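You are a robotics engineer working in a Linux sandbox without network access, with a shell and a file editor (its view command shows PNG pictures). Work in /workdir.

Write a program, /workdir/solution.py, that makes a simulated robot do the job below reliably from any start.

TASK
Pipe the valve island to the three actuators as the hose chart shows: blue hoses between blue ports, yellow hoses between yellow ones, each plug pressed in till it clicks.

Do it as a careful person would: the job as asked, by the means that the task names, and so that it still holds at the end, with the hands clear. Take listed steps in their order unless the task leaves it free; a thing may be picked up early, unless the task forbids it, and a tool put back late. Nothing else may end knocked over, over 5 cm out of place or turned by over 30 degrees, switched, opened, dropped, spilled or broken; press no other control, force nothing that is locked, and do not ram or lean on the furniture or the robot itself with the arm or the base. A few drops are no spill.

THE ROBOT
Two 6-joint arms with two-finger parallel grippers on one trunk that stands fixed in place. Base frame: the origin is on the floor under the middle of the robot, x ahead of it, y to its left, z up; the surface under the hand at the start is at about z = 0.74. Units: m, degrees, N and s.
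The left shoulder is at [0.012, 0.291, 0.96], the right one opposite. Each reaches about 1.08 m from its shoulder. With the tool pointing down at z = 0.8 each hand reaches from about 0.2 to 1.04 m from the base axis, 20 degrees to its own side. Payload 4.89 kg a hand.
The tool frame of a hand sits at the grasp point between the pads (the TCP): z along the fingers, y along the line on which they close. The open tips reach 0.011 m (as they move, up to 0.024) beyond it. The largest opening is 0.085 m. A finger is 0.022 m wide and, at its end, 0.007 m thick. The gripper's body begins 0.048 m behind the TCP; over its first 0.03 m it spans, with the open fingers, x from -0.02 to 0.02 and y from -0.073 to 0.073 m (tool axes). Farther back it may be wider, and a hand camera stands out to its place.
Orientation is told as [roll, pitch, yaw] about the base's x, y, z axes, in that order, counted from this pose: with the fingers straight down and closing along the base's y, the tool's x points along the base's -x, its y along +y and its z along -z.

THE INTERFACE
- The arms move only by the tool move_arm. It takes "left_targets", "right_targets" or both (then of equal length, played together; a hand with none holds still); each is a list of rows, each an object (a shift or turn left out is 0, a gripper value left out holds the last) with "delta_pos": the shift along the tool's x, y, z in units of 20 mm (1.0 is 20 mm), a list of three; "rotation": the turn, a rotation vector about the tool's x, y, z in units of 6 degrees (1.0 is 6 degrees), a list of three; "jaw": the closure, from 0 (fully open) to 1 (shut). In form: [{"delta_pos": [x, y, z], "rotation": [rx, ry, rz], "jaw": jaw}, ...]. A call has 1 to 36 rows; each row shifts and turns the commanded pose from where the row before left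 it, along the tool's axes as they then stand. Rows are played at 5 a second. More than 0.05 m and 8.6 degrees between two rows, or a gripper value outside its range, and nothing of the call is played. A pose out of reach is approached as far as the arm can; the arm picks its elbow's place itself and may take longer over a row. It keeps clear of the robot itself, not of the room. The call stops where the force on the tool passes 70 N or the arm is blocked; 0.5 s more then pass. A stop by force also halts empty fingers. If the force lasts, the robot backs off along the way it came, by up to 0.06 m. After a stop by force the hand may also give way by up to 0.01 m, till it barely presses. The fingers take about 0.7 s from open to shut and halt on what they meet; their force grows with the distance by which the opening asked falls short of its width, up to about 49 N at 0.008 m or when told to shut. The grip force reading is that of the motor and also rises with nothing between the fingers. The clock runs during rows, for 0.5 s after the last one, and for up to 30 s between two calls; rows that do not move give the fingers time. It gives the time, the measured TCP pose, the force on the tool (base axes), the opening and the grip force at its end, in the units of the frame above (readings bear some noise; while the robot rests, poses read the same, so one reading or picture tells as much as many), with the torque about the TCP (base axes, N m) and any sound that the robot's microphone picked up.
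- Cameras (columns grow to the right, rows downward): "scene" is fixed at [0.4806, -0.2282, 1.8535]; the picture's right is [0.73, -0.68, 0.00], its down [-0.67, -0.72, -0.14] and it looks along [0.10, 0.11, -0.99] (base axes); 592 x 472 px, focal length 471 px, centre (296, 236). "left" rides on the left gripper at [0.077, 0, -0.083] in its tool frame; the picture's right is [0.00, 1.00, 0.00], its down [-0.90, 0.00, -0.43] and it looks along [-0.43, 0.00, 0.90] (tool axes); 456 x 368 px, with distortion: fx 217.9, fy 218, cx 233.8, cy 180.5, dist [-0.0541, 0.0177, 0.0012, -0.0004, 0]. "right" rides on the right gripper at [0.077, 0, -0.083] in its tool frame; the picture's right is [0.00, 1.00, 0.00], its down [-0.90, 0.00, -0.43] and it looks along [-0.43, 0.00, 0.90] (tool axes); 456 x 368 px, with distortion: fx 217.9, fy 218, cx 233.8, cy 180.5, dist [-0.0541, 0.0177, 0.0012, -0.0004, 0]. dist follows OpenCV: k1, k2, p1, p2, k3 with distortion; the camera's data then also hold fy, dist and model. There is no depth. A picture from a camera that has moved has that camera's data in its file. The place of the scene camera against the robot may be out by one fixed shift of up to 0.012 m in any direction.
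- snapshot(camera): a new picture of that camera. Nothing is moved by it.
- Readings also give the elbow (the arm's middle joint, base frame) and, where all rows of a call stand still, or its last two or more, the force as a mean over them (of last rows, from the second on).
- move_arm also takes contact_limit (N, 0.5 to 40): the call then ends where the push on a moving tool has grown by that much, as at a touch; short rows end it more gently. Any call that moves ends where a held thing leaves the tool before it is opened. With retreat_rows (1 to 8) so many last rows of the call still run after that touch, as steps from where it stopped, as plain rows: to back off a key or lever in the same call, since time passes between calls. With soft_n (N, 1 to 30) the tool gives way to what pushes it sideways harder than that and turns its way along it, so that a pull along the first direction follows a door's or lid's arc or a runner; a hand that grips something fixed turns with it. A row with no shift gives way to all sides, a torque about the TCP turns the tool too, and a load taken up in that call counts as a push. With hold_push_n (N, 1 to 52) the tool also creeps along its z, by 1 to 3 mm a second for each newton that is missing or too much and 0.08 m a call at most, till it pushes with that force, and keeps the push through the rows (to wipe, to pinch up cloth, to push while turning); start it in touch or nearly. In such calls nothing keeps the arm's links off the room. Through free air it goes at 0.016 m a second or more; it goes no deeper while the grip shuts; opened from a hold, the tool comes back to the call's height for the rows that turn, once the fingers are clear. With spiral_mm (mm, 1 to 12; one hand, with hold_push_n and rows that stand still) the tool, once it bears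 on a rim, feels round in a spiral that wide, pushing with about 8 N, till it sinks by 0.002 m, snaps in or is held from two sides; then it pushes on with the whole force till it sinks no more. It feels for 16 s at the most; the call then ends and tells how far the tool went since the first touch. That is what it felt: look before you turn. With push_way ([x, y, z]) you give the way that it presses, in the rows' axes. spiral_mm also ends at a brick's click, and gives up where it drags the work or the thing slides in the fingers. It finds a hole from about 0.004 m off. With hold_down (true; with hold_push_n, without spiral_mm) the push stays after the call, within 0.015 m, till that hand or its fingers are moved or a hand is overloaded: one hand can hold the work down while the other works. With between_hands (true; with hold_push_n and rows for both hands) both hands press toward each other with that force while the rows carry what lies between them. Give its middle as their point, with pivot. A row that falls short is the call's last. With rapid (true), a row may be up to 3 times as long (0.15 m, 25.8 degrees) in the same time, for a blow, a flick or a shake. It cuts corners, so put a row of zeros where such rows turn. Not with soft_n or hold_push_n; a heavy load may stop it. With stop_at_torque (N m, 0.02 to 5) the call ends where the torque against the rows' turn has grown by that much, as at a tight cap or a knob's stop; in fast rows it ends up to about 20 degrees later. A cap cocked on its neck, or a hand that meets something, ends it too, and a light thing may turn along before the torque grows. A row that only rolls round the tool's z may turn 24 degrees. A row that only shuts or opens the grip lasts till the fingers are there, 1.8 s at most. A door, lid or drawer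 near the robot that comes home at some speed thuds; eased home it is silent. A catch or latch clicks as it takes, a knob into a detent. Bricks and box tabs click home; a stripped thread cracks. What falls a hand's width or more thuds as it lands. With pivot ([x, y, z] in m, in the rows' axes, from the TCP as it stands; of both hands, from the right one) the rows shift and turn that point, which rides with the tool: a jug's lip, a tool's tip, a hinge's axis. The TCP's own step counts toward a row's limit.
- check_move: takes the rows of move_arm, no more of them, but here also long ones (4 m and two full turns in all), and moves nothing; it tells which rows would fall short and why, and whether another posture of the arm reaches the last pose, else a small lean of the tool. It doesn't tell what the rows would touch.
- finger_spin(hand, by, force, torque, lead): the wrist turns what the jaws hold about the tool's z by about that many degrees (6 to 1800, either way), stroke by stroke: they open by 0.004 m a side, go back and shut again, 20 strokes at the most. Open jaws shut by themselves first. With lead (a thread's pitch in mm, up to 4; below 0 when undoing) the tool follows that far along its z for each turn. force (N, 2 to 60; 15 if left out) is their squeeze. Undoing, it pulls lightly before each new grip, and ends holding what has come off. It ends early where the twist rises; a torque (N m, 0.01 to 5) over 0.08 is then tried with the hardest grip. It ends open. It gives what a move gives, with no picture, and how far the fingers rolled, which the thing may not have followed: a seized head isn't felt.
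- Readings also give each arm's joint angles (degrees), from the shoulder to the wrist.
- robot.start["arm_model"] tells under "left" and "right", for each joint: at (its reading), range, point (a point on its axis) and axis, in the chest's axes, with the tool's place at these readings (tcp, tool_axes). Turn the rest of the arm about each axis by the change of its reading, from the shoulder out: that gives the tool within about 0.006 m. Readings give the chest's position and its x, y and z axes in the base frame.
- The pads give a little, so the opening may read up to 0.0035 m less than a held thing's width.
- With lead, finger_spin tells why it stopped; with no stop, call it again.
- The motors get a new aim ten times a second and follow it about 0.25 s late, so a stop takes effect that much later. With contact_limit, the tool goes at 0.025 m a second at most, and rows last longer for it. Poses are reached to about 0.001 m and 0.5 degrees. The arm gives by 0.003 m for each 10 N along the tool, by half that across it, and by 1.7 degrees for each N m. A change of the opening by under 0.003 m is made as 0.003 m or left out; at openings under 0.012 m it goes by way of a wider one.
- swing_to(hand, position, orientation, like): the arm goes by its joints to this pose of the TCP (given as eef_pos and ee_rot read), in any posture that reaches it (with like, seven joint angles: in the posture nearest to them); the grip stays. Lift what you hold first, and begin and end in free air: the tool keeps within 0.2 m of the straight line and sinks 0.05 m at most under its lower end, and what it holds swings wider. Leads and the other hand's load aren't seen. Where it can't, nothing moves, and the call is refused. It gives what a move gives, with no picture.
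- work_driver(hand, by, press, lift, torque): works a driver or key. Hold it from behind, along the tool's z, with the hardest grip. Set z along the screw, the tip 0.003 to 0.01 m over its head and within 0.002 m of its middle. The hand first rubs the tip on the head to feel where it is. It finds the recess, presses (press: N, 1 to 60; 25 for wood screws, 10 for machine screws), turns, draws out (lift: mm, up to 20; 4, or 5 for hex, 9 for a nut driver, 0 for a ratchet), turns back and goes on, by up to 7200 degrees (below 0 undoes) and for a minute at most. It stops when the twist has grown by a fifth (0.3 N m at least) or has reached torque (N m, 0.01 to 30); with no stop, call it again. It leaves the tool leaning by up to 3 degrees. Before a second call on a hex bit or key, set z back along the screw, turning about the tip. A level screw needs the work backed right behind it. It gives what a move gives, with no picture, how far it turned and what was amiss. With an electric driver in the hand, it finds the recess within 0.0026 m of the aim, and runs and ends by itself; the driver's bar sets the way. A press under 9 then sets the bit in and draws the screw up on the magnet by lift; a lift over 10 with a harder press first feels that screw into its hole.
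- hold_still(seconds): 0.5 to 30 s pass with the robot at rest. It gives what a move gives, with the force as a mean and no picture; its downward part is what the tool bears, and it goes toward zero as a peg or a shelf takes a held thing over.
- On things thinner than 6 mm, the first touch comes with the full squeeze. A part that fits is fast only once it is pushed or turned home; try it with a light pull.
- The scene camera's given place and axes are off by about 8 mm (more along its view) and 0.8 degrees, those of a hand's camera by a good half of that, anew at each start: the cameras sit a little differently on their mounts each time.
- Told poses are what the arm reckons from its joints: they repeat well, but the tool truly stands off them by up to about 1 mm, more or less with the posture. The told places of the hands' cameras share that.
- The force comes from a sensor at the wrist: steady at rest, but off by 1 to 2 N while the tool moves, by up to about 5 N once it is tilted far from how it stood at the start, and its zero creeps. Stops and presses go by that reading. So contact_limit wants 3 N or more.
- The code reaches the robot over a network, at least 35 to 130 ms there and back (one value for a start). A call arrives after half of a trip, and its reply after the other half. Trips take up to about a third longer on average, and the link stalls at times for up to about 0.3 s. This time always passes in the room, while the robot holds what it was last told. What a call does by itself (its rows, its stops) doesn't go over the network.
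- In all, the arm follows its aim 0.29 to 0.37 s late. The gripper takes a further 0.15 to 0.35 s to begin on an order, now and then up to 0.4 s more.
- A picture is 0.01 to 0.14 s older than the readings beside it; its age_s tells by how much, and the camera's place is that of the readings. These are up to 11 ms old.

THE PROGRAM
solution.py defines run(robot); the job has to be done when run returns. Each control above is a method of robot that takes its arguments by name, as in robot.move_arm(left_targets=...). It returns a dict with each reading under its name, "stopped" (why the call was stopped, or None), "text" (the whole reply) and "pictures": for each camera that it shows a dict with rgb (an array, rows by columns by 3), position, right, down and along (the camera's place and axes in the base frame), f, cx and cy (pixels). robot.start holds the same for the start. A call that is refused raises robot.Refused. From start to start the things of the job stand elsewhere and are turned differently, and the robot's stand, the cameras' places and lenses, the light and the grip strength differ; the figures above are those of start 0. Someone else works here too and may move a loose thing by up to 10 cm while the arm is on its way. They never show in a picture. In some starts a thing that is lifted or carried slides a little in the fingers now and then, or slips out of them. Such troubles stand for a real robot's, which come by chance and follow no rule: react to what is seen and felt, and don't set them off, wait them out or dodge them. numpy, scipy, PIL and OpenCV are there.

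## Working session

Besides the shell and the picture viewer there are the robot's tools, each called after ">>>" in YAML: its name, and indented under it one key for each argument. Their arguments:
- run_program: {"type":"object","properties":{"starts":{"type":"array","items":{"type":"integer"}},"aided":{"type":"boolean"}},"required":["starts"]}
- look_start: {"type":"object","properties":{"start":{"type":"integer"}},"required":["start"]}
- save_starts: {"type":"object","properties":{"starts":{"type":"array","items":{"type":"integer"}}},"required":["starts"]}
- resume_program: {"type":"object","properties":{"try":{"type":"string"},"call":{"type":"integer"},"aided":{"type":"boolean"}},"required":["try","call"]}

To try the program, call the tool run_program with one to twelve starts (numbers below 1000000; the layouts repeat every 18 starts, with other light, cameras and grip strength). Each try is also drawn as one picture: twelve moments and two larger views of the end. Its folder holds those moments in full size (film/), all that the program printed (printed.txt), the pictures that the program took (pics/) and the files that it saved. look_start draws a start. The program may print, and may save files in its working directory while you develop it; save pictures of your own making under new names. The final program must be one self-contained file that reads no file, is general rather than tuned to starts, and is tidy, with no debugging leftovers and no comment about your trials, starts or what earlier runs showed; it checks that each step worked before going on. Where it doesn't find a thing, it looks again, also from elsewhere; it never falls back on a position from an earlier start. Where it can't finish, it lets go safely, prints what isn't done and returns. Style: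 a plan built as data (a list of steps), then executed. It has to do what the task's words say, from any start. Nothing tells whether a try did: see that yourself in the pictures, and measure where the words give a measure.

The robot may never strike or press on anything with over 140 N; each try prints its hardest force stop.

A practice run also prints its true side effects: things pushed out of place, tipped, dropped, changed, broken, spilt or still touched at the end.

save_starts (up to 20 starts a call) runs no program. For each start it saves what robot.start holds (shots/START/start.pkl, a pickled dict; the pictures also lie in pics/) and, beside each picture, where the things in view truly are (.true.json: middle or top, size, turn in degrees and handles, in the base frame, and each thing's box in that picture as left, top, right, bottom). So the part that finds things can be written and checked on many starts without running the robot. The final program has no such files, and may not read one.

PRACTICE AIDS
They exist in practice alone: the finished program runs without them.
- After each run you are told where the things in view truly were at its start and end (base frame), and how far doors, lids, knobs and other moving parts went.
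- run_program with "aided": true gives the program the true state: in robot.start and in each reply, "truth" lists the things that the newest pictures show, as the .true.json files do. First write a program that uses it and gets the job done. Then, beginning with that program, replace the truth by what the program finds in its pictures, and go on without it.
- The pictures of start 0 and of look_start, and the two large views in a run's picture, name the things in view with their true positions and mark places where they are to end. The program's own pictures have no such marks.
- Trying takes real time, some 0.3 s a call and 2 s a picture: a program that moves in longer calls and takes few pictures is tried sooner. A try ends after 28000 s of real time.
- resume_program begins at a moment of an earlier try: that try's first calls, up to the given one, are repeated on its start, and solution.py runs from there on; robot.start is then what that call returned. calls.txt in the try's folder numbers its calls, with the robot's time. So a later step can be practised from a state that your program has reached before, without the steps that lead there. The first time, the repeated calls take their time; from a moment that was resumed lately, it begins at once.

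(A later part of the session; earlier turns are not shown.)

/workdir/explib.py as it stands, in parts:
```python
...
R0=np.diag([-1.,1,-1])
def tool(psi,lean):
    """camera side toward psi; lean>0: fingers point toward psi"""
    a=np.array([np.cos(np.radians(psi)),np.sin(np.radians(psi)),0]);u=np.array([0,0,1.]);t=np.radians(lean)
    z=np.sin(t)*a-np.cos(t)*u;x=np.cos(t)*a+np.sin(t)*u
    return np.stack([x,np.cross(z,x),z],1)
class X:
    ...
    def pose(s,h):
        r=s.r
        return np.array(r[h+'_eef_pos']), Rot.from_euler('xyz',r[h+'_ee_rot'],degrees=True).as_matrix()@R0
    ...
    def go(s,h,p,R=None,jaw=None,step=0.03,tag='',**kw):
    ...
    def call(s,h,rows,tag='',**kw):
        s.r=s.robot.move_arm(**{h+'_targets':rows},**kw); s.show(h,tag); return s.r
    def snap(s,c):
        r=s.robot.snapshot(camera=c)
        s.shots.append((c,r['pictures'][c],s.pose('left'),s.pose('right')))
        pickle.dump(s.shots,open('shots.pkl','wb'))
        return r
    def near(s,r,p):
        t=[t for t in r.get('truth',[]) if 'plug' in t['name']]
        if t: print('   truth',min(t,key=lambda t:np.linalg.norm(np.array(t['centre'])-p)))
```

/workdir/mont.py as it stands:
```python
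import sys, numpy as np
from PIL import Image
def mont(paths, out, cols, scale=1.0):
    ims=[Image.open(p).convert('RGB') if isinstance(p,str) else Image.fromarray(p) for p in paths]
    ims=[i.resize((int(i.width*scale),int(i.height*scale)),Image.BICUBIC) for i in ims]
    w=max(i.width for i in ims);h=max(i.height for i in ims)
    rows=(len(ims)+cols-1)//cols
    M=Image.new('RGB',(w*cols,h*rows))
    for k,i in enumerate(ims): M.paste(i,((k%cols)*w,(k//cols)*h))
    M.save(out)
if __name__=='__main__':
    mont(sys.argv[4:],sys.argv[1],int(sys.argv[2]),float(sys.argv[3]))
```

```bash
cd /workdir; sed -e "s/'name': 'yellow hose plug', //" -e "s/'size': \[0.014, 0.016, 0.044\], //" -e 's/ o 0.0158 4....//' -e 's/the force on the tool changed.*//' runs/007_start0/printed.txt | head -20
```

```text
 t 24.7 [0.6742, -0.2548, 0.8423] [-0.3, -39.7, 45.1] F [-0.8, 0.0, 0.4]{}
 t 25.6 [0.6749, -0.2561, 0.8386] [0.4, -40.1, 44.7] F [-0.9, 0.4, 0.4]{}
 t 26.5 [0.6749, -0.2542, 0.8386] [-0.3, -39.7, 45.2] F [-0.7, 0.6, 0.4]{}
 t 28.1 [0.6749, -0.254, 0.8366] [-0.2, -39.8, 45.1] F [-1.0, 0.4, 0.1]{}
 t 29.6 [0.6748, -0.2542, 0.8357] [-0.2, -39.8, 45.1] F [-1.0, 0.5, 0.2]{}
 t 31.1 [0.6751, -0.2547, 0.8346] [-0.3, -39.9, 45.2] F [0.2, -1.2, 2.4]{}
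 t 32.6 [0.6748, -0.2547, 0.8341] [-0.5, -40.0, 45.3] F [1.5, -1.5, 4.4]{}
 t 34.1 [0.6748, -0.255, 0.8336] [-0.3, -40.1, 45.2] F [0.0, -0.1, 6.6]{}
 t 35.6 [0.6748, -0.2551, 0.8331] [-0.3, -40.2, 45.3] F [-0.6, 0.4, 9.0]{}
 t 37.1 [0.6748, -0.2552, 0.8326] [-0.3, -40.4, 45.3] F [-1.0, 0.7, 11.3]{}
 t 38.6 [0.6749, -0.2551, 0.8302] [-0.3, -40.3, 45.3] F [-0.4, 0.9, 10.7]{}
 t 40.1 [0.6749, -0.2552, 0.8302] [-0.3, -40.5, 45.3] F [-1.1, 0.9, 12.8]{}
 t 41.6 [0.6749, -0.2552, 0.8299] [-0.4, -40.5, 45.3] F [-3.7, -0.8, 17.1]{}
 t 43.1 [0.6745, -0.2554, 0.8295] [-0.4, -40.7, 45.4] F [-2.2, 0.7, 18.7]{}
 t 44.6 [0.6743, -0.2554, 0.8293] [-0.7, -40.9, 45.5] F [-0.4, -0.5, 21.7]{}
 t 46.1 [0.6744, -0.2555, 0.8288] [-0.5, -41.0, 45.5] F [-2.0, 0.9, 23.2]{}
 t 47.6 [0.6742, -0.2555, 0.8287] [-0.8, -41.2, 45.6] F [-0.9, -0.3, 25.9]{}
 t 49.1 [0.6742, -0.2554, 0.8277] [-0.8, -41.3, 45.7] F [-1.1, -0.3, 28.5]{}
 t 50.6 [0.6742, -0.2555, 0.8277] [-0.9, -41.5, 45.7] F [-2.0, -0.4, 32.1]{}
 t 52.1 [0.6741, -0.2555, 0.8276] [-0.9, -41.6, 45.8] F [-2.1, -0.1, 33.9]{}
```

```bash
cd /workdir
grep -n . runs/007_start0/calls.txt | sed -n '16,36p' | tr '\n' ';'
cat > e5.py <<'E'
def run(robot):
    x=X(robot); h='right'
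    R=tool(-135,-40)
    tipt=R.T@np.array([0.0185*0.7071,0.0185*0.7071,-0.0405])
    port=np.array([0.6879,-0.2423,0.796])
    dn=R.T@np.array([0,0,-1.])
    p=port-R@tipt+[0,0,0.002]
    x.go(h,p+[0,0,0.004],R); r=x.go(h,p,R)
    x.call(h,[{'delta_pos':list(dn*0.002/0.02)}]*12,contact_limit=20,tag='push')
    x.call(h,[{'jaw':0.74}],tag='open')
    x.near(x.snap(h),x.pose(h)[0])
    corner=np.array([-0.011,0,0.0245])
    top=port+[0,0,0.027+0.012-0.006]
    x.go(h,top+[0,0,0.003]-R@corner,R)
    x.call(h,[{'jaw':0.885}],tag='narrow')
    x.near(x.snap(h),x.pose(h)[0])
    for i in range(20):
        r=x.call(h,[{'delta_pos':list(dn*0.003/0.02)},{},{}])
        if r[h+'_wrist_force'][2]>58 or 'heard' in r: break
    x.near(x.snap(h),x.pose(h)[0])
    x.call(h,[{'delta_pos':list(-dn*0.003/0.02)}]*8)
    x.call(h,[{'jaw':0.74}],tag='open')
    x.call(h,[{'delta_pos':[0,0,-1]}]*5)
    x.near(x.snap(h),x.pose(h)[0])
    # hanging test, left hand
    h='left'
    x.go('right',[0.5,-0.4,1.0],R0)
    R=tool(90,50); g=np.array([0.557,0.277-0.005,0.741]); p=g-R@np.array([-0.011,0,0.024])
    x.go(h,[0.55,0.2,1.0],R0)
    x.go(h,p+[0,0,0.08],R,jaw=0.62); x.go(h,p,R); x.call(h,[{'jaw':1.0}],tag='grip')
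    x.go(h,p+[0,0,0.15],tool(90,30))
    def tr():
        r=x.snap('scene')
        print([(t['centre'],t.get('tilt'),t.get('corners',[0,0,0])[::2]) for t in r['truth'] if t['centre'][2]>0.755 and 'blue' in t['name']])
    for lean,z in ((0,1.03),(-20,1.0),(-35,1.0)):
        x.go(h,[0.585,0.2,z],tool(90,lean),step=0.015)
        tr(); robot.hold_still(seconds=0.6); tr(); robot.hold_still(seconds=2); tr()
    x.go(h,[0.585,0.15,1.0],tool(90,-20),step=0.015)
    x.go('right',[0.56,-0.12,0.88],tool(260,-30)); x.snap('right'); x.snap('left')
    x.go('right',[0.48,-0.08,0.88],tool(215,-30)); x.snap('right'); tr()
E
cat explib.py e5.py > solution.py
```

```text
16:16 23.6 s move_arm;17:17 24.7 s move_arm;18:18 25.6 s move_arm;19:19 26.5 s move_arm;20:20 26.6 s snapshot;21:21 28.1 s move_arm;22:22 29.6 s move_arm;23:23 31.1 s move_arm;24:24 32.6 s move_arm;25:25 34.1 s move_arm;26:26 35.6 s move_arm;27:27 37.1 s move_arm;28:28 38.6 s move_arm;29:29 40.1 s move_arm;30:30 41.6 s move_arm;31:31 43.1 s move_arm;32:32 44.6 s move_arm;33:33 46.1 s move_arm;34:34 47.6 s move_arm;35:35 49.1 s move_arm;36:36 50.6 s move_arm;
```

>>> resume_program:
  try: "003_start0"
  call: 16
  aided: true

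```text
start 0: the program ran to its end; ended at 104 s after 64 calls; force stops 1, the hardest at 70 N; side effects: ai hose blue1 b is still touched; picture: runs/008_start0/film.png
truly, at the start (base frame, m): blue air hose middle [0.522, 0.093, 0.744]; blue hose plug middle [0.518, -0.095, 0.747], turned -180.0 degrees; blue hose plug middle [0.517, 0.281, 0.747], turned 0.0 degrees; blue air hose middle [0.564, 0.089, 0.744]; blue hose plug middle [0.562, -0.099, 0.747], turned -179.0 degrees; blue hose plug middle [0.557, 0.277, 0.747], turned 1.0 degrees; blue air hose middle [0.657, 0.063, 0.744]; blue hose plug middle [0.639, -0.124, 0.747], turned 176.0 degrees; blue hose plug middle [0.665, 0.251, 0.747], turned -4.0 degrees; yellow air hose middle [0.511, -0.395, 0.744]; yellow hose plug middle [0.507, -0.207, 0.747], turned 0.0 degrees; yellow hose plug middle [0.505, -0.583, 0.747], turned 180.0 degrees; yellow air hose middle [0.563, -0.422, 0.744]; yellow hose plug middle [0.555, -0.235, 0.747], turned 1.0 degrees; yellow hose plug middle [0.562, -0.611, 0.747], turned -179.0 degrees; yellow air hose middle [0.63, -0.397, 0.744]
truly, at the end (base frame, m): blue air hose middle [0.522, 0.093, 0.744]; blue hose plug middle [0.518, -0.095, 0.747], turned -180.0 degrees; blue hose plug middle [0.517, 0.281, 0.747], turned 0.0 degrees; blue air hose middle [0.599, 0.035, 0.933]; blue hose plug middle [0.604, -0.011, 0.762], turned -136.0 degrees; blue hose plug middle [0.585, 0.138, 0.979], turned 28.0 degrees; blue air hose middle [0.657, 0.063, 0.744]; blue hose plug middle [0.639, -0.124, 0.747], turned 176.0 degrees; blue hose plug middle [0.665, 0.251, 0.747], turned -4.0 degrees; yellow air hose middle [0.597, -0.172, 0.858]; yellow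 hose plug middle [0.484, -0.104, 0.753], turned -177.0 degrees; yellow hose plug middle [0.688, -0.241, 0.811], turned 165.0 degrees; yellow air hose middle [0.563, -0.422, 0.744]; yellow hose plug middle [0.555, -0.235, 0.747], turned 1.0 degrees; yellow hose plug middle [0.562, -0.611, 0.747], turned -179.0 degrees; yellow air hose middle [0.63, -0.397, 0.744]
F [-0.6, 1.4, 0.6] o 0.0158 48.4 {'stops so far': '1, the hardest at 70 N'}
 t 79.1 [0.5568, 0.2612, 0.9142] [-0.1, 29.9, -90.1] F [-0.4, 1.0, -0.9] o 0.0158 48.4 {'stops so far': '1, the hardest at 70 N'}
 t 81.6 [0.5849, 0.1998, 1.0306] [0.0, 0.1, -90.1] F [-0.2, 0.2, -1.0] o 0.0158 48.7 {'stops so far': '1, the hardest at 70 N'}
[([0.598, 0.083, 0.943], None, [[0.606, 0.036, 0.79], [0.585, 0.184, 1.022]]), ([0.607, 0.035, 0.77], 5, [0, 0]), ([0.585, 0.196, 1.007], 40, [0, 0])]
[([0.597, 0.078, 0.946], None, [[0.602, 0.024, 0.795], [0.585, 0.184, 1.022]]), ([0.603, 0.021, 0.775], 7, [0, 0]), ([0.585, 0.196, 1.007], 41, [0, 0])]
[([0.593, 0.085, 0.94], None, [[0.594, 0.044, 0.786], [0.585, 0.184, 1.022]]), ([0.594, 0.043, 0.766], 3, [0, 0]), ([0.585, 0.196, 1.007], 41, [0, 0])]
 t 86.9 [0.5846, 0.199, 1.0002] [0.4, -20.1, -90.2] F [0.0, -0.4, 0.1] o 0.0158 48.9 {'stops so far': '1, the hardest at 70 N'}
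[([0.596, 0.084, 0.934], None, [[0.599, 0.036, 0.784], [0.585, 0.182, 0.998]]), ([0.6, 0.034, 0.764], 4, [0, 0]), ([0.585, 0.188, 0.979], 21, [0, 0])]
[([0.595, 0.084, 0.932], None, [[0.598, 0.036, 0.782], [0.585, 0.182, 0.998]]), ([0.599, 0.035, 0.762], 4, [0, 0]), ([0.585, 0.188, 0.979], 21, [0, 0])]
[([0.595, 0.084, 0.932], None, [[0.598, 0.035, 0.782], [0.585, 0.182, 0.998]]), ([0.598, 0.034, 0.762], 4, [0, 0]), ([0.585, 0.188, 0.979], 21, [0, 0])]
 t 92.5 [0.585, 0.2011, 0.9996] [-0.4, -35.0, -89.4] F [0.3, -1.1, -0.2] o 0.0158 48.7 {'stops so far': '1, the hardest at 70 N'}
[([0.605, 0.09, 0.948], None, [[0.614, 0.038, 0.801], [0.586, 0.183, 1.002]]), ([0.615, 0.037, 0.781], 5, [0, 0]), ([0.585, 0.185, 0.982], 6, [0, 0])]
[([0.603, 0.092, 0.944], None, [[0.609, 0.043, 0.795], [0.585, 0.183, 1.002]]), ([0.61, 0.042, 0.775], 4, [0, 0]), ([0.585, 0.184, 0.982], 6, [0, 0])]
[([0.603, 0.092, 0.944], None, [[0.61, 0.043, 0.795], [0.585, 0.183, 1.002]]), ([0.61, 0.042, 0.775], 4, [0, 0]), ([0.585, 0.184, 0.982], 6, [0, 0])]
 t 98.0 [0.5848, 0.1496, 1.0001] [0.0, -19.9, -90.2] F [-0.4, 0.2, -0.1] o 0.0158 48.7 {'stops so far': '1, the hardest at 70 N'}
 t 101.5 [0.5598, -0.1192, 0.8797] [0.1, -29.8, 80.3] F [-0.7, 0.3, -0.1] o 0.0215 0.1 {'stops so far': '1, the hardest at 70 N'}
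 t 103.8 [0.4803, -0.0808, 0.8805] [0.0, -30.3, 34.6] F [-0.3, 0.1, 0.5] o 0.0215 0.0 {'stops so far': '1, the hardest at 70 N'}
[([0.599, 0.035, 0.933], None, [[0.603, -0.01, 0.789], [0.585, 0.132, 0.998]]), ([0.604, -0.011, 0.762], 3, [0, 0]), ([0.585, 0.138, 0.979], 21, [0, 0])]
```

```bash
cd /workdir; sed -e "s/'name': 'yellow hose plug', //" -e "s/'size': \[0.014, 0.016, 0.044\], //" -e 's/the force on the tool changed.*//' runs/008_start0/printed.txt | head -40;  python3 - <<'E'
import pickle
from mont import mont
sh=pickle.load(open('runs/008_start0/shots.pkl','rb'))
import cv2
mont([cv2.resize(s[1]['rgb'][110:270,140:338][::-1,::-1].copy(),(456,368),interpolation=cv2.INTER_CUBIC) for s in sh[:4]]+[s[1]['rgb'] for s in sh[-4:-1]]+[sh[-1][1]['rgb'][60:428,60:516]],'v/a.png',4,1.0)
E
```

```text
 t 24.7 [0.6743, -0.2553, 0.8424] [-0.3, -39.7, 45.1] F [-0.7, 0.2, 0.4] o 0.0158 48.8 {}
 t 25.6 [0.6756, -0.2555, 0.8384] [0.4, -40.1, 44.7] F [-0.7, 0.6, 0.0] o 0.0158 49.0 {}
push t 28.5 [0.6747, -0.2561, 0.8289] [0.0, -40.8, 45.2] F [0.2, 1.7, 1.7] o 0.0158 48.9 {'stopped in row 11 (right hand)': "
open t 29.8 [0.6748, -0.256, 0.8291] [0.0, -39.8, 45.2] F [-0.4, 0.2, 0.7] o 0.0224 0.2 {}
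   truth {'centre': [0.688, -0.242, 0.811], 'yaw': 165.0, 'tilt': 0, 'foot_top_z': [0.789, 0.833]}
 t 30.8 [0.6705, -0.2588, 0.8432] [0.0, -40.3, 44.6] F [-0.7, 0.6, 0.2] o 0.0224 0.1 {}
narrow t 32.1 [0.6705, -0.2587, 0.8433] [0.0, -40.3, 44.7] F [-0.5, 0.6, 0.4] o 0.0089 0.1 {}
   truth {'centre': [0.688, -0.242, 0.811], 'yaw': 165.0, 'tilt': 0, 'foot_top_z': [0.789, 0.833]}
 t 33.5 [0.6707, -0.2591, 0.8412] [0.0, -40.4, 44.7] F [-0.6, 0.4, 2.5] o 0.0092 0.9 {}
 t 34.8 [0.6706, -0.2595, 0.8405] [-0.1, -40.6, 44.7] F [-3.0, -0.9, 7.1] o 0.0096 1.4 {}
 t 36.0 [0.6706, -0.2596, 0.8398] [0.3, -40.8, 44.6] F [-4.1, -1.6, 13.5] o 0.0106 2.9 {}
 t 37.4 [0.6706, -0.2596, 0.8393] [0.2, -41.1, 44.7] F [-4.5, -1.7, 18.2] o 0.0106 4.1 {}
 t 38.6 [0.6706, -0.2596, 0.8382] [0.1, -41.5, 44.9] F [-4.9, -1.6, 23.2] o 0.0112 6.1 {}
 t 40.0 [0.6702, -0.26, 0.8376] [0.0, -41.8, 45.0] F [-6.4, -2.1, 27.9] o 0.0116 8.5 {}
 t 42.2 [0.6707, -0.2591, 0.8224] [0.4, -39.9, 44.8] F [-1.5, -0.8, 0.3] o 0.0135 13.0 {}
 t 43.5 [0.6705, -0.2593, 0.8221] [0.2, -40.6, 45.0] F [-4.5, -2.2, 6.2] o 0.0132 17.3 {}
 t 44.8 [0.6704, -0.2594, 0.8219] [0.1, -40.9, 45.1] F [-5.0, -2.4, 10.7] o 0.0132 16.7 {}
 t 46.7 [0.6695, -0.2601, 0.8196] [0.1, -40.9, 44.9] F [-7.7, -4.5, 12.3] o 0.0119 19.2 {}
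 t 48.0 [0.6692, -0.2605, 0.8186] [-0.1, -41.2, 45.1] F [-9.4, -5.6, 17.6] o 0.0116 17.8 {}
 t 49.9 [0.6696, -0.2601, 0.8116] [0.2, -40.5, 44.7] F [-3.3, -1.1, 3.8] o 0.0125 10.1 {'stops so far': '1, the hardest at 70 N', 'stopped in row 3 (right hand)': 'the force on the tool passed its limit at 70 N (the readings are from after the stop); the commanded pose is now the measured one'}
 t 51.2 [0.6696, -0.2601, 0.8114] [0.2, -40.9, 44.8] F [-1.7, -0.3, 7.7] o 0.0125 19.4 {'stops so far': '1, the hardest at 70 N'}
 t 52.5 [0.6695, -0.2601, 0.8113] [0.2, -41.1, 44.8] F [-2.7, -0.1, 14.9] o 0.0119 19.2 {'stops so far': '1, the hardest at 70 N'}
 t 53.8 [0.6695, -0.2602, 0.8113] [0.3, -41.2, 44.8] F [-3.1, -0.1, 21.7] o 0.0119 19.7 {'stops so far': '1, the hardest at 70 N'}
 t 55.1 [0.6695, -0.2603, 0.8112] [0.3, -41.4, 44.8] F [-3.9, 0.6, 28.7] o 0.0119 18.8 {'stops so far': '1, the hardest at 70 N'}
 t 56.4 [0.6694, -0.2603, 0.8111] [0.4, -41.6, 44.8] F [-4.7, 0.9, 35.6] o 0.0119 19.1 {'stops so far': '1, the hardest at 70 N'}
 t 57.7 [0.6694, -0.2604, 0.8111] [0.4, -41.7, 44.8] F [-7.6, -0.9, 42.7] o 0.0119 19.1 {'stops so far': '1, the hardest at 70 N'}
 t 59.0 [0.6695, -0.2605, 0.8111] [0.5, -41.9, 44.8] F [-8.1, -0.5, 49.5] o 0.0119 18.6 {'stops so far': '1, the hardest at 70 N'}
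 t 60.3 [0.6695, -0.2606, 0.811] [0.6, -42.2, 44.7] F [-8.5, -0.6, 56.5] o 0.0119 19.0 {'stops so far': '1, the hardest at 70 N'}
   truth {'centre': [0.688, -0.241, 0.811], 'yaw': 165.0, 'tilt': 2, 'foot_top_z': [0.789, 0.834]}
 t 62.8 [0.6696, -0.2604, 0.8116] [0.3, -40.7, 44.7] F [-1.2, -0.2, 4.1] o 0.0119 17.9 {'stops so far': '1, the hardest at 70 N'}
open t 64.1 [0.6696, -0.2603, 0.8116] [0.3, -40.7, 44.7] F [-0.8, 0.7, 0.3] o 0.0215 0.1 {'stops so far': '1, the hardest at 70 N'}
 t 65.8 [0.6231, -0.3066, 0.8871] [0.3, -40.8, 44.7] F [-0.6, 0.5, 0.3] o 0.0215 0.1 {'stops so far': '1, the hardest at 70 N'}
   truth {'centre': [0.688, -0.241, 0.811], 'yaw': 165.0, 'tilt': 2, 'foot_top_z': [0.789, 0.834]}
 t 68.4 [0.4998, -0.399, 1.0009] [-0.1, 0.0, -0.2] F [-0.2, 0.3, 0.1] o 0.0215 0.0 {'stops so far': '1, the hardest at 70 N'}
 t 70.9 [0.5495, 0.2004, 0.9998] [-0.3, 0.0, 0.0] F [-0.1, -0.8, -0.1] o 0.0851 0.2 {'stops so far': '1, the hardest at 70 N'}
 t 74.6 [0.5572, 0.2611, 0.8453] [0.2, 50.4, -89.9] F [-0.3, 1.1, 0.0] o 0.0323 0.2 {'stops so far': '1, the hardest at 70 N'}
 t 75.9 [0.5573, 0.2605, 0.7649] [-0.2, 50.1, -90.2] F [-0.8, 1.2, 0.2] o 0.0323 0.1 {'stops so far': '1, the hardest at 70 N'}
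grip t 77.4 [0.5574, 0.2605, 0.7649] [-0.2, 50.0, -90.2] F [-0.6, 1.4, 0.6] o 0.0158 48.4 {'stops so far': '1, the hardest at 70 N'}
 t 79.1 [0.5568, 0.2612, 0.9142] [-0.1, 29.9, -90.1] F [-0.4, 1.0, -0.9] o 0.0158 48.4 {'stops so far': '1, the hardest at 70 N'}
 t 81.6 [0.5849, 0.1998, 1.0306] [0.0, 0.1, -90.1] F [-0.2, 0.2, -1.0] o 0.0158 48.7 {'stops so far': '1, the hardest at 70 N'}
```

View /workdir/v/a.png

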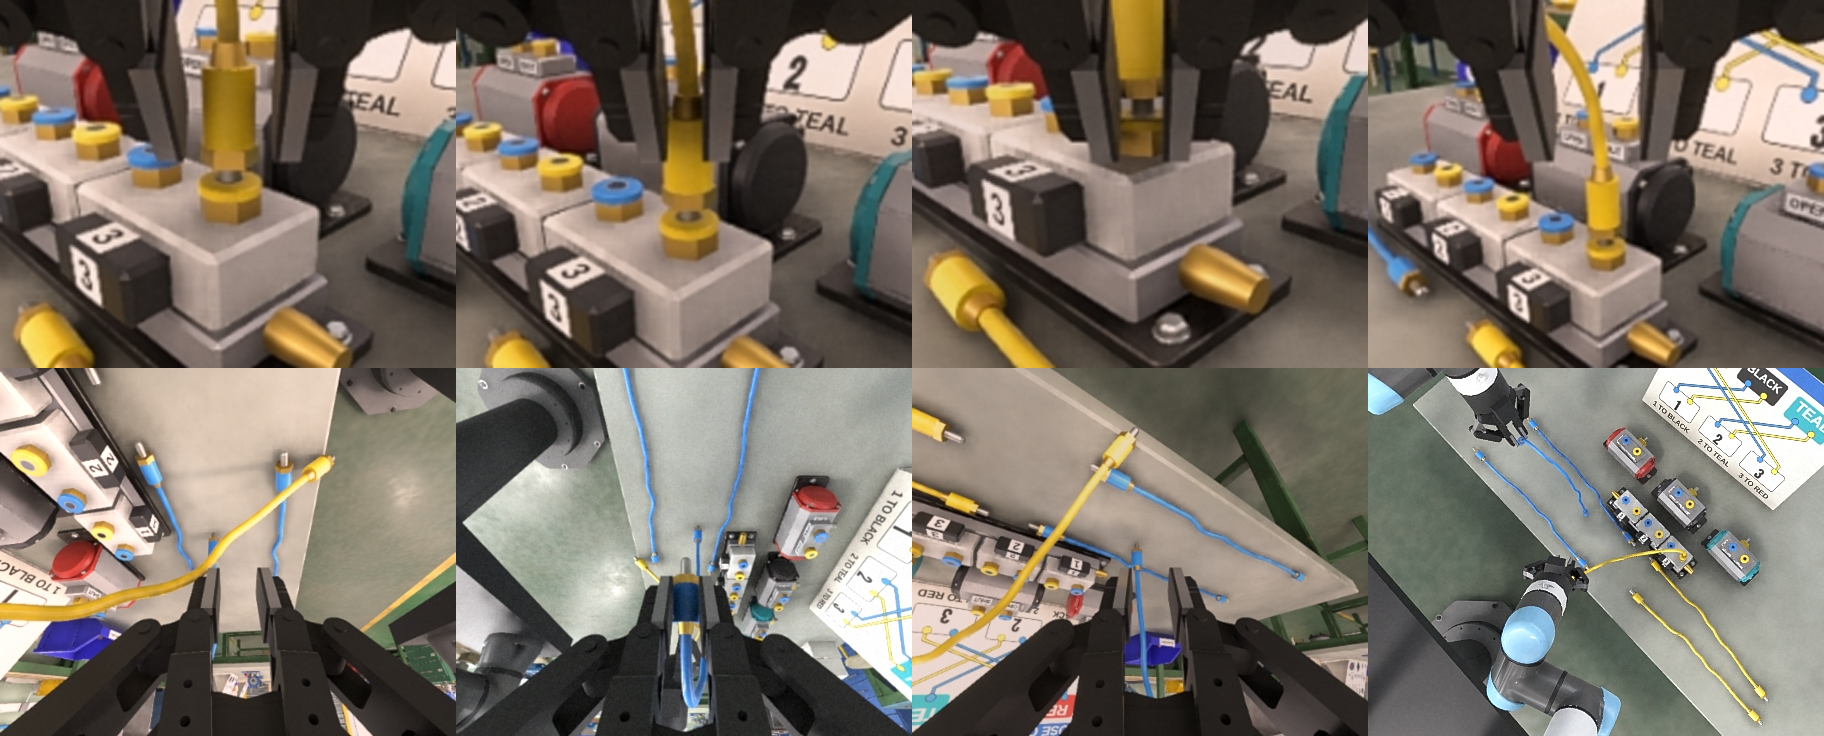

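```bash
cd /workdir
cat > e5.py <<'E'
def run(robot):
    x=X(robot); h='right'
    R=tool(-135,-40)
    tipt=R.T@np.array([0.0185*0.7071,0.0185*0.7071,-0.0405])
    port=np.array([0.6879,-0.2423,0.796])
    dn=R.T@np.array([0,0,-1.])
    p=port-R@tipt+[0,0,0.002]
    x.go(h,p+[0,0,0.004],R); r=x.go(h,p,R)
    x.call(h,[{'delta_pos':list(dn*0.002/0.02)}]*12,contact_limit=20,tag='push')
    x.call(h,[{'jaw':0.74}],tag='open')
    corner=np.array([0.011,0,0.0245])
    top=port+[0,0,0.039-0.007]
    x.go(h,top+[0,0,0.003]-R@corner,R)
    x.call(h,[{'jaw':1.0}],tag='narrow')
    x.near(x.snap(h),x.pose(h)[0])
    for i in range(14):
        r=x.call(h,[{'delta_pos':list(dn*0.003/0.02)},{},{}])
        if 'heard' in r: x.near(x.snap(h),x.pose(h)[0])
        if r[h+'_wrist_force'][2]>55: break
    x.near(x.snap(h),x.pose(h)[0])
    x.call(h,[{'delta_pos':list(-dn*0.003/0.02)}]*8)
    for i in range(8):
        r=x.call(h,[{'delta_pos':list(-dn*0.003/0.02)},{},{}])
    x.near(x.snap(h),x.pose(h)[0])
E
cat explib.py e5.py > solution.py
```

```text
(no output)
```

>>> resume_program:
  try: "003_start0"
  call: 16
  aided: true

```text
start 0: the program ran to its end; ended at 61 s after 30 calls; force stops 0; side effects: ai hose yellow0 b is still touched; ai hose yellow0 is still touched; ai hose yellow0 b does not stay where it was left; picture: runs/009_start0/film.png
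truly, at the start (base frame, m): blue air hose middle [0.522, 0.093, 0.744]; blue hose plug middle [0.518, -0.095, 0.747], turned -180.0 degrees; blue hose plug middle [0.517, 0.281, 0.747], turned 0.0 degrees; blue air hose middle [0.564, 0.089, 0.744]; blue hose plug middle [0.562, -0.099, 0.747], turned -179.0 degrees; blue hose plug middle [0.557, 0.277, 0.747], turned 1.0 degrees; blue air hose middle [0.657, 0.063, 0.744]; blue hose plug middle [0.639, -0.124, 0.747], turned 176.0 degrees; blue hose plug middle [0.665, 0.251, 0.747], turned -4.0 degrees; yellow air hose middle [0.511, -0.395, 0.744]; yellow hose plug middle [0.507, -0.207, 0.747], turned 0.0 degrees; yellow hose plug middle [0.505, -0.583, 0.747], turned 180.0 degrees; yellow air hose middle [0.563, -0.422, 0.744]; yellow hose plug middle [0.555, -0.235, 0.747], turned 1.0 degrees; yellow hose plug middle [0.562, -0.611, 0.747], turned -179.0 degrees; yellow air hose middle [0.63, -0.397, 0.744]
truly, at the end (base frame, m): blue air hose middle [0.522, 0.093, 0.744]; blue hose plug middle [0.518, -0.095, 0.747], turned -180.0 degrees; blue hose plug middle [0.517, 0.281, 0.747], turned 0.0 degrees; blue air hose middle [0.564, 0.089, 0.744]; blue hose plug middle [0.562, -0.099, 0.747], turned -179.0 degrees; blue hose plug middle [0.557, 0.277, 0.747], turned 1.0 degrees; blue air hose middle [0.657, 0.063, 0.744]; blue hose plug middle [0.639, -0.124, 0.747], turned 176.0 degrees; blue hose plug middle [0.665, 0.251, 0.747], turned -4.0 degrees; yellow air hose middle [0.595, -0.201, 0.868]; yellow hose plug middle [0.484, -0.153, 0.752], turned -148.0 degrees; yellow hose plug middle [0.687, -0.242, 0.825], turned 165.0 degrees; yellow air hose middle [0.563, -0.422, 0.744]; yellow hose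 plug middle [0.555, -0.235, 0.747], turned 1.0 degrees; yellow hose plug middle [0.562, -0.611, 0.747], turned -179.0 degrees; yellow air hose middle [0.63, -0.397, 0.744]
0.5, 0.1] o 0.0076 48.9 {}
   truth {'name': 'yellow hose plug', 'centre': [0.688, -0.242, 0.811], 'size': [0.014, 0.016, 0.044], 'yaw': 165.0, 'tilt': 0, 'foot_top_z': [0.789, 0.833]}
 t 33.8 [0.6822, -0.2477, 0.8564] [0.0, -40.5, 44.7] F [-1.8, 0.7, 6.4] o 0.0076 49.1 {}
 t 35.1 [0.6825, -0.2475, 0.8564] [-0.1, -40.5, 44.8] F [-3.6, -0.5, 13.0] o 0.0076 48.7 {}
 t 36.4 [0.6827, -0.2478, 0.8563] [0.1, -40.8, 44.8] F [-3.0, 1.0, 19.5] o 0.0076 48.7 {}
 t 37.7 [0.6827, -0.248, 0.8558] [0.0, -41.0, 44.9] F [-3.5, 0.9, 25.0] o 0.0076 48.8 {}
 t 39.0 [0.6831, -0.2478, 0.8559] [-0.1, -41.0, 45.0] F [-5.7, 0.0, 30.7] o 0.0076 48.7 {}
 t 40.3 [0.6826, -0.2479, 0.8512] [-0.2, -41.0, 45.0] F [-6.1, -0.6, 27.7] o 0.0076 48.8 {'heard': 'snap'}
   truth {'name': 'yellow hose plug', 'centre': [0.688, -0.242, 0.806], 'size': [0.014, 0.016, 0.044], 'yaw': 164.0, 'tilt': 1, 'foot_top_z': [0.784, 0.828]}
 t 41.7 [0.6826, -0.2481, 0.8511] [-0.2, -41.1, 45.1] F [-7.1, -0.8, 33.6] o 0.0076 48.5 {}
 t 43.0 [0.6825, -0.2481, 0.8511] [-0.3, -41.3, 45.2] F [-7.8, -0.2, 40.1] o 0.0076 48.4 {}
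 t 44.3 [0.6823, -0.2481, 0.851] [-0.5, -41.5, 45.4] F [-8.5, -0.2, 47.1] o 0.0076 48.2 {}
 t 45.6 [0.6822, -0.2482, 0.851] [-0.7, -41.8, 45.6] F [-9.6, 0.0, 53.4] o 0.0076 48.2 {}
 t 46.9 [0.682, -0.2479, 0.8507] [-0.8, -42.1, 45.7] F [-10.3, -0.2, 59.9] o 0.0076 48.6 {}
   truth {'name': 'yellow hose plug', 'centre': [0.688, -0.242, 0.806], 'size': [0.014, 0.016, 0.044], 'yaw': 164.0, 'tilt': 0, 'foot_top_z': [0.784, 0.828]}
 t 49.2 [0.6826, -0.2479, 0.8512] [0.2, -40.4, 44.8] F [-3.8, -1.0, 9.2] o 0.0076 48.6 {}
 t 50.5 [0.6828, -0.2478, 0.8513] [0.4, -40.1, 44.6] F [-3.2, -1.5, 2.5] o 0.0076 48.5 {}
 t 51.9 [0.6828, -0.2477, 0.8513] [0.5, -40.0, 44.5] F [-1.9, -0.6, -0.6] o 0.0076 48.9 {}
 t 53.1 [0.6836, -0.2472, 0.8535] [0.4, -39.9, 44.5] F [-1.9, -0.9, -3.8] o 0.005 49.1 {}
 t 54.5 [0.6841, -0.2467, 0.8551] [0.5, -39.8, 44.5] F [-2.9, -1.0, -10.3] o 0.005 48.9 {}
 t 55.8 [0.6837, -0.247, 0.8564] [0.5, -39.7, 44.5] F [-2.9, -0.8, -15.7] o 0.005 49.3 {}
 t 57.0 [0.6838, -0.2469, 0.8578] [0.5, -39.6, 44.4] F [-2.9, -0.7, -21.4] o 0.005 48.6 {}
 t 58.4 [0.6841, -0.2468, 0.8592] [0.6, -39.4, 44.4] F [-2.8, -0.9, -32.1] o 0.005 49.2 {}
 t 60.5 [0.683, -0.2473, 0.8707] [0.4, -40.2, 44.5] F [-0.9, 0.4, 0.1] o 0.0076 48.6 {'heard': 'pop'}
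   truth {'name': 'yellow hose plug', 'centre': [0.687, -0.242, 0.825], 'size': [0.014, 0.016, 0.044], 'yaw': 165.0, 'tilt': 1, 'foot_top_z': [0.803, 0.847]}
```

```bash
cd /workdir; sed -e "s/'name': 'yellow hose plug', //" -e "s/'size': \[0.014, 0.016, 0.044\], //" -e 's/the force on the tool changed.*//' runs/009_start0/printed.txt | head -16
```

```text
 t 24.7 [0.6743, -0.2553, 0.8424] [-0.3, -39.7, 45.1] F [-0.7, 0.2, 0.4] o 0.0158 48.8 {}
 t 25.6 [0.6756, -0.2555, 0.8384] [0.4, -40.1, 44.7] F [-0.7, 0.6, 0.0] o 0.0158 49.0 {}
push t 28.5 [0.6747, -0.2561, 0.8289] [0.0, -40.8, 45.2] F [0.2, 1.7, 1.7] o 0.0158 48.9 {'stopped in row 11 (right hand)': "
open t 29.8 [0.6748, -0.256, 0.8291] [0.0, -39.8, 45.2] F [-0.4, 0.2, 0.7] o 0.0224 0.2 {}
 t 30.9 [0.6824, -0.2477, 0.8563] [0.1, -40.3, 44.6] F [-0.9, 0.8, -0.2] o 0.0224 0.0 {}
narrow t 32.4 [0.6824, -0.2476, 0.8564] [0.0, -40.3, 44.6] F [-0.7, 0.5, 0.1] o 0.0076 48.9 {}
   truth {'centre': [0.688, -0.242, 0.811], 'yaw': 165.0, 'tilt': 0, 'foot_top_z': [0.789, 0.833]}
 t 33.8 [0.6822, -0.2477, 0.8564] [0.0, -40.5, 44.7] F [-1.8, 0.7, 6.4] o 0.0076 49.1 {}
 t 35.1 [0.6825, -0.2475, 0.8564] [-0.1, -40.5, 44.8] F [-3.6, -0.5, 13.0] o 0.0076 48.7 {}
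 t 36.4 [0.6827, -0.2478, 0.8563] [0.1, -40.8, 44.8] F [-3.0, 1.0, 19.5] o 0.0076 48.7 {}
 t 37.7 [0.6827, -0.248, 0.8558] [0.0, -41.0, 44.9] F [-3.5, 0.9, 25.0] o 0.0076 48.8 {}
 t 39.0 [0.6831, -0.2478, 0.8559] [-0.1, -41.0, 45.0] F [-5.7, 0.0, 30.7] o 0.0076 48.7 {}
 t 40.3 [0.6826, -0.2479, 0.8512] [-0.2, -41.0, 45.0] F [-6.1, -0.6, 27.7] o 0.0076 48.8 {'heard': 'snap'}
   truth {'centre': [0.688, -0.242, 0.806], 'yaw': 164.0, 'tilt': 1, 'foot_top_z': [0.784, 0.828]}
 t 41.7 [0.6826, -0.2481, 0.8511] [-0.2, -41.1, 45.1] F [-7.1, -0.8, 33.6] o 0.0076 48.5 {}
 t 43.0 [0.6825, -0.2481, 0.8511] [-0.3, -41.3, 45.2] F [-7.8, -0.2, 40.1] o 0.0076 48.4 {}
```

```bash
cd /workdir; df -h . | tail -1
mkdir -p src dev
cat > src/10_base.py <<'E'
"""Pipe a valve island to three actuators as its hose chart shows.

The hand cameras find the ports, calibrate themselves on them and read the
chart.  For each hose one hand takes a plug off the table and lifts it, the
other hand takes the hanging end, and both plugs are pressed in till they snap.
"""
import itertools
from dataclasses import dataclass

import cv2
import numpy as np
from scipy import ndimage
from scipy.optimize import least_squares
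from scipy.spatial.transform import Rotation

UP = np.array([0.0, 0.0, 1.0])
HANDS = ("left", "right")
SIDE = {"left": 1.0, "right": -1.0}
OTHER = {"left": "right", "right": "left"}
COLOURS = ("blue", "yellow")

TABLE_Z = 0.74
VALVE_PORT_HEIGHT = 0.056
ACTUATOR_PORT_HEIGHT = 0.083
PORT_PITCH = 0.036
VALVE_PITCH = 0.074
RING_RADIUS = 0.009
HOLE_RADIUS = 0.0036


class Trouble(Exception):
    """A step did not work out."""


# ---------------------------------------------------------------- geometry

def unit(v):
    v = np.asarray(v, float)
    return v / np.linalg.norm(v, axis=-1, keepdims=True)


def length(v):
    return float(np.linalg.norm(v))


def heading(degrees):
    return np.array([np.cos(np.radians(degrees)), np.sin(np.radians(degrees)), 0.0])


def azimuth(v):
    return float(np.degrees(np.arctan2(v[1], v[0])) % 360)


def turn(vector):
    return Rotation.from_rotvec(vector).as_matrix()


def angle_between(a, b):
    return float(np.degrees(np.arccos(np.clip(unit(a) @ unit(b), -1, 1))))


def across(axis):
    """Two unit vectors at right angles to an axis and to each other."""
    first = unit(np.cross(axis, np.eye(3)[np.argmin(np.abs(axis))]))
    return first, np.cross(axis, first)


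def attitude(camera_side, lean):
    """Tool axes with the camera toward an azimuth and the fingers leaning that way."""
    a, t = heading(camera_side), np.radians(lean)
    z = np.sin(t) * a - np.cos(t) * UP
    x = np.cos(t) * a + np.sin(t) * UP
    return np.stack([x, np.cross(z, x), z], axis=1)


@dataclass
class Pose:
    pos: np.ndarray
    rot: np.ndarray

    def to_base(self, points):
        return np.asarray(points) @ self.rot.T + self.pos

    def to_tool(self, points):
        return (np.asarray(points) - self.pos) @ self.rot

    def shifted(self, shift):
        return Pose(self.pos + shift, self.rot)

    def turn_to(self, other):
        return Rotation.from_matrix(self.rot.T @ other.rot).as_rotvec()

    def toward(self, other, part):
        return Pose(self.pos + part * (other.pos - self.pos),
                    self.rot @ turn(part * self.turn_to(other)))
E
cat > src/30_robot.py <<'E'


# ------------------------------------------------------------------- robot

class Body:
    """Moves the hands to poses in the base frame and keeps the last readings."""

    FINGERS_DOWN = np.diag([-1.0, 1.0, -1.0])
    MOST_ROWS = 36

    def __init__(self, robot):
        self.robot = robot
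        self.reply = robot.start
        self.aim = {hand: self.pose(hand) for hand in HANDS}
        self.mount_error = {hand: np.zeros(6) for hand in HANDS}
        self.sounds = ""

    def pose(self, hand):
        rot = Rotation.from_euler("xyz", self.reply[hand + "_ee_rot"], degrees=True)
        return Pose(np.array(self.reply[hand + "_eef_pos"]), rot.as_matrix() @ self.FINGERS_DOWN)

    def force(self, hand):
        return np.array(self.reply[hand + "_wrist_force"])

    def opening(self, hand):
        return self.reply[hand + "_opening"]

    def look(self, hand):
        picture = self.robot.snapshot(camera=hand)["pictures"][hand]
        return View(picture, hand, {h: (self.pose(h), self.opening(h)) for h in HANDS},
                    self.mount_error[hand])

    @staticmethod
    def row(start, end):
        return {"delta_pos": (start.to_tool(end.pos) / 0.02).tolist(),
                "rotation": (np.degrees(start.turn_to(end)) / 6).tolist()}

    def send(self, rows, **options):
        self.reply = self.robot.move_arm(**{h + "_targets": r for h, r in rows.items()}, **options)
        self.sounds += " " + str(self.reply.get("heard", ""))
        return self.reply["stopped"]

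    def move(self, paths, step=0.03, rest=1, width=None, **options):
        """Lead hands through lists of poses; tells why the move stopped, if it did."""
        tracks = {hand: [self.aim[hand]] for hand in paths}
        for goals in zip(*paths.values()):
            legs = [(tracks[hand][-1], goal) for hand, goal in zip(paths, goals)]
            count = int(np.ceil(max(max(length(b.pos - a.pos) / step,
                                        np.degrees(length(a.turn_to(b))) / min(7.5, 350 * step + 2), 1)
                                    for a, b in legs)))
            for hand, (a, b) in zip(paths, legs):
                tracks[hand] += [a.toward(b, (i + 1) / count) for i in range(count)]
        rows = {}
        for hand, track in tracks.items():
            track += [track[-1]] * rest
            rows[hand] = [self.row(a, b) for a, b in zip(track, track[1:])]
            if width is not None:
                rows[hand][0]["jaw"] = 1 - width / 0.085
        stopped = None
        for first in range(0, len(track) - 1, self.MOST_ROWS):
            stopped = self.send({h: r[first:first + self.MOST_ROWS] for h, r in rows.items()}, **options)
            if stopped:
                break
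        for hand, track in tracks.items():
            self.aim[hand] = self.pose(hand) if stopped else track[-1]
        return stopped
E
cat > dev/rec.py <<'E'


# ---- DEV
import pickle, time, sys
np.set_printoptions(precision=4, suppress=True, linewidth=200)
class Rec:
    def __init__(s, robot):
        s.r = robot; s.start = robot.start; s.Refused = robot.Refused; s.log = []; s.last = robot.start; s.calls = 0; s.truth = None
    def __getattr__(s, name):
        f = getattr(s.r, name)
        def call(**kw):
            r = f(**kw); s.calls += 1
            if name == 'snapshot':
                c = kw['camera']; p = {k: v for k, v in r['pictures'][c].items() if k != 'rgb'}
                fr = sys._getframe(1); names = []
                while fr and len(names) < 5: names.append(fr.f_code.co_name); fr = fr.f_back
                s.truth = r.get('truth')
                s.log.append(dict(cam=c, pic=p, read={k: v for k, v in s.last.items() if k.startswith(('left', 'right')) or k == 't'}, truth=r.get('truth'), who=names, call=s.calls))
            elif 'left_eef_pos' in r: s.last = r
            return r
        return call
    def save(s, **extra):
        pickle.dump(dict(log=s.log, **extra), open('rec.pkl', 'wb'))
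E
cat > dev/collect1.py <<'E'
def View(*a): return a
def run(robot):
    robot=Rec(robot); b=Body(robot)
    A=lambda p,s,l: Pose(np.array(p),attitude(s,l))
    b.move({'left':[A([0.55,0.42,1.05],180,0)],'right':[A([0.68,-0.06,1.05],180,-5)]})
    b.look('right'); print(b.pose('right').pos)
    b.move({'right':[A([0.60,-0.06,1.10],180,-35)]})
    b.look('right'); print(b.pose('right').pos)
    b.move({'left':[A([0.68,0.28,1.0],180,12)],'right':[A([0.68,-0.42,1.0],180,12)]})
    b.look('right'); b.look('left')
    robot.save()
E
cat > build.sh <<'E'
#!/bin/bash
cd /workdir
if [ -n "$1" ]; then cat src/*.py dev/rec.py dev/$1.py > solution.py; else cat src/*.py > solution.py; fi
python3 -m py_compile solution.py
E
chmod +x build.sh; ./build.sh collect1
```

```text
/dev/vda        252G  1.5G   80G   2% /
```

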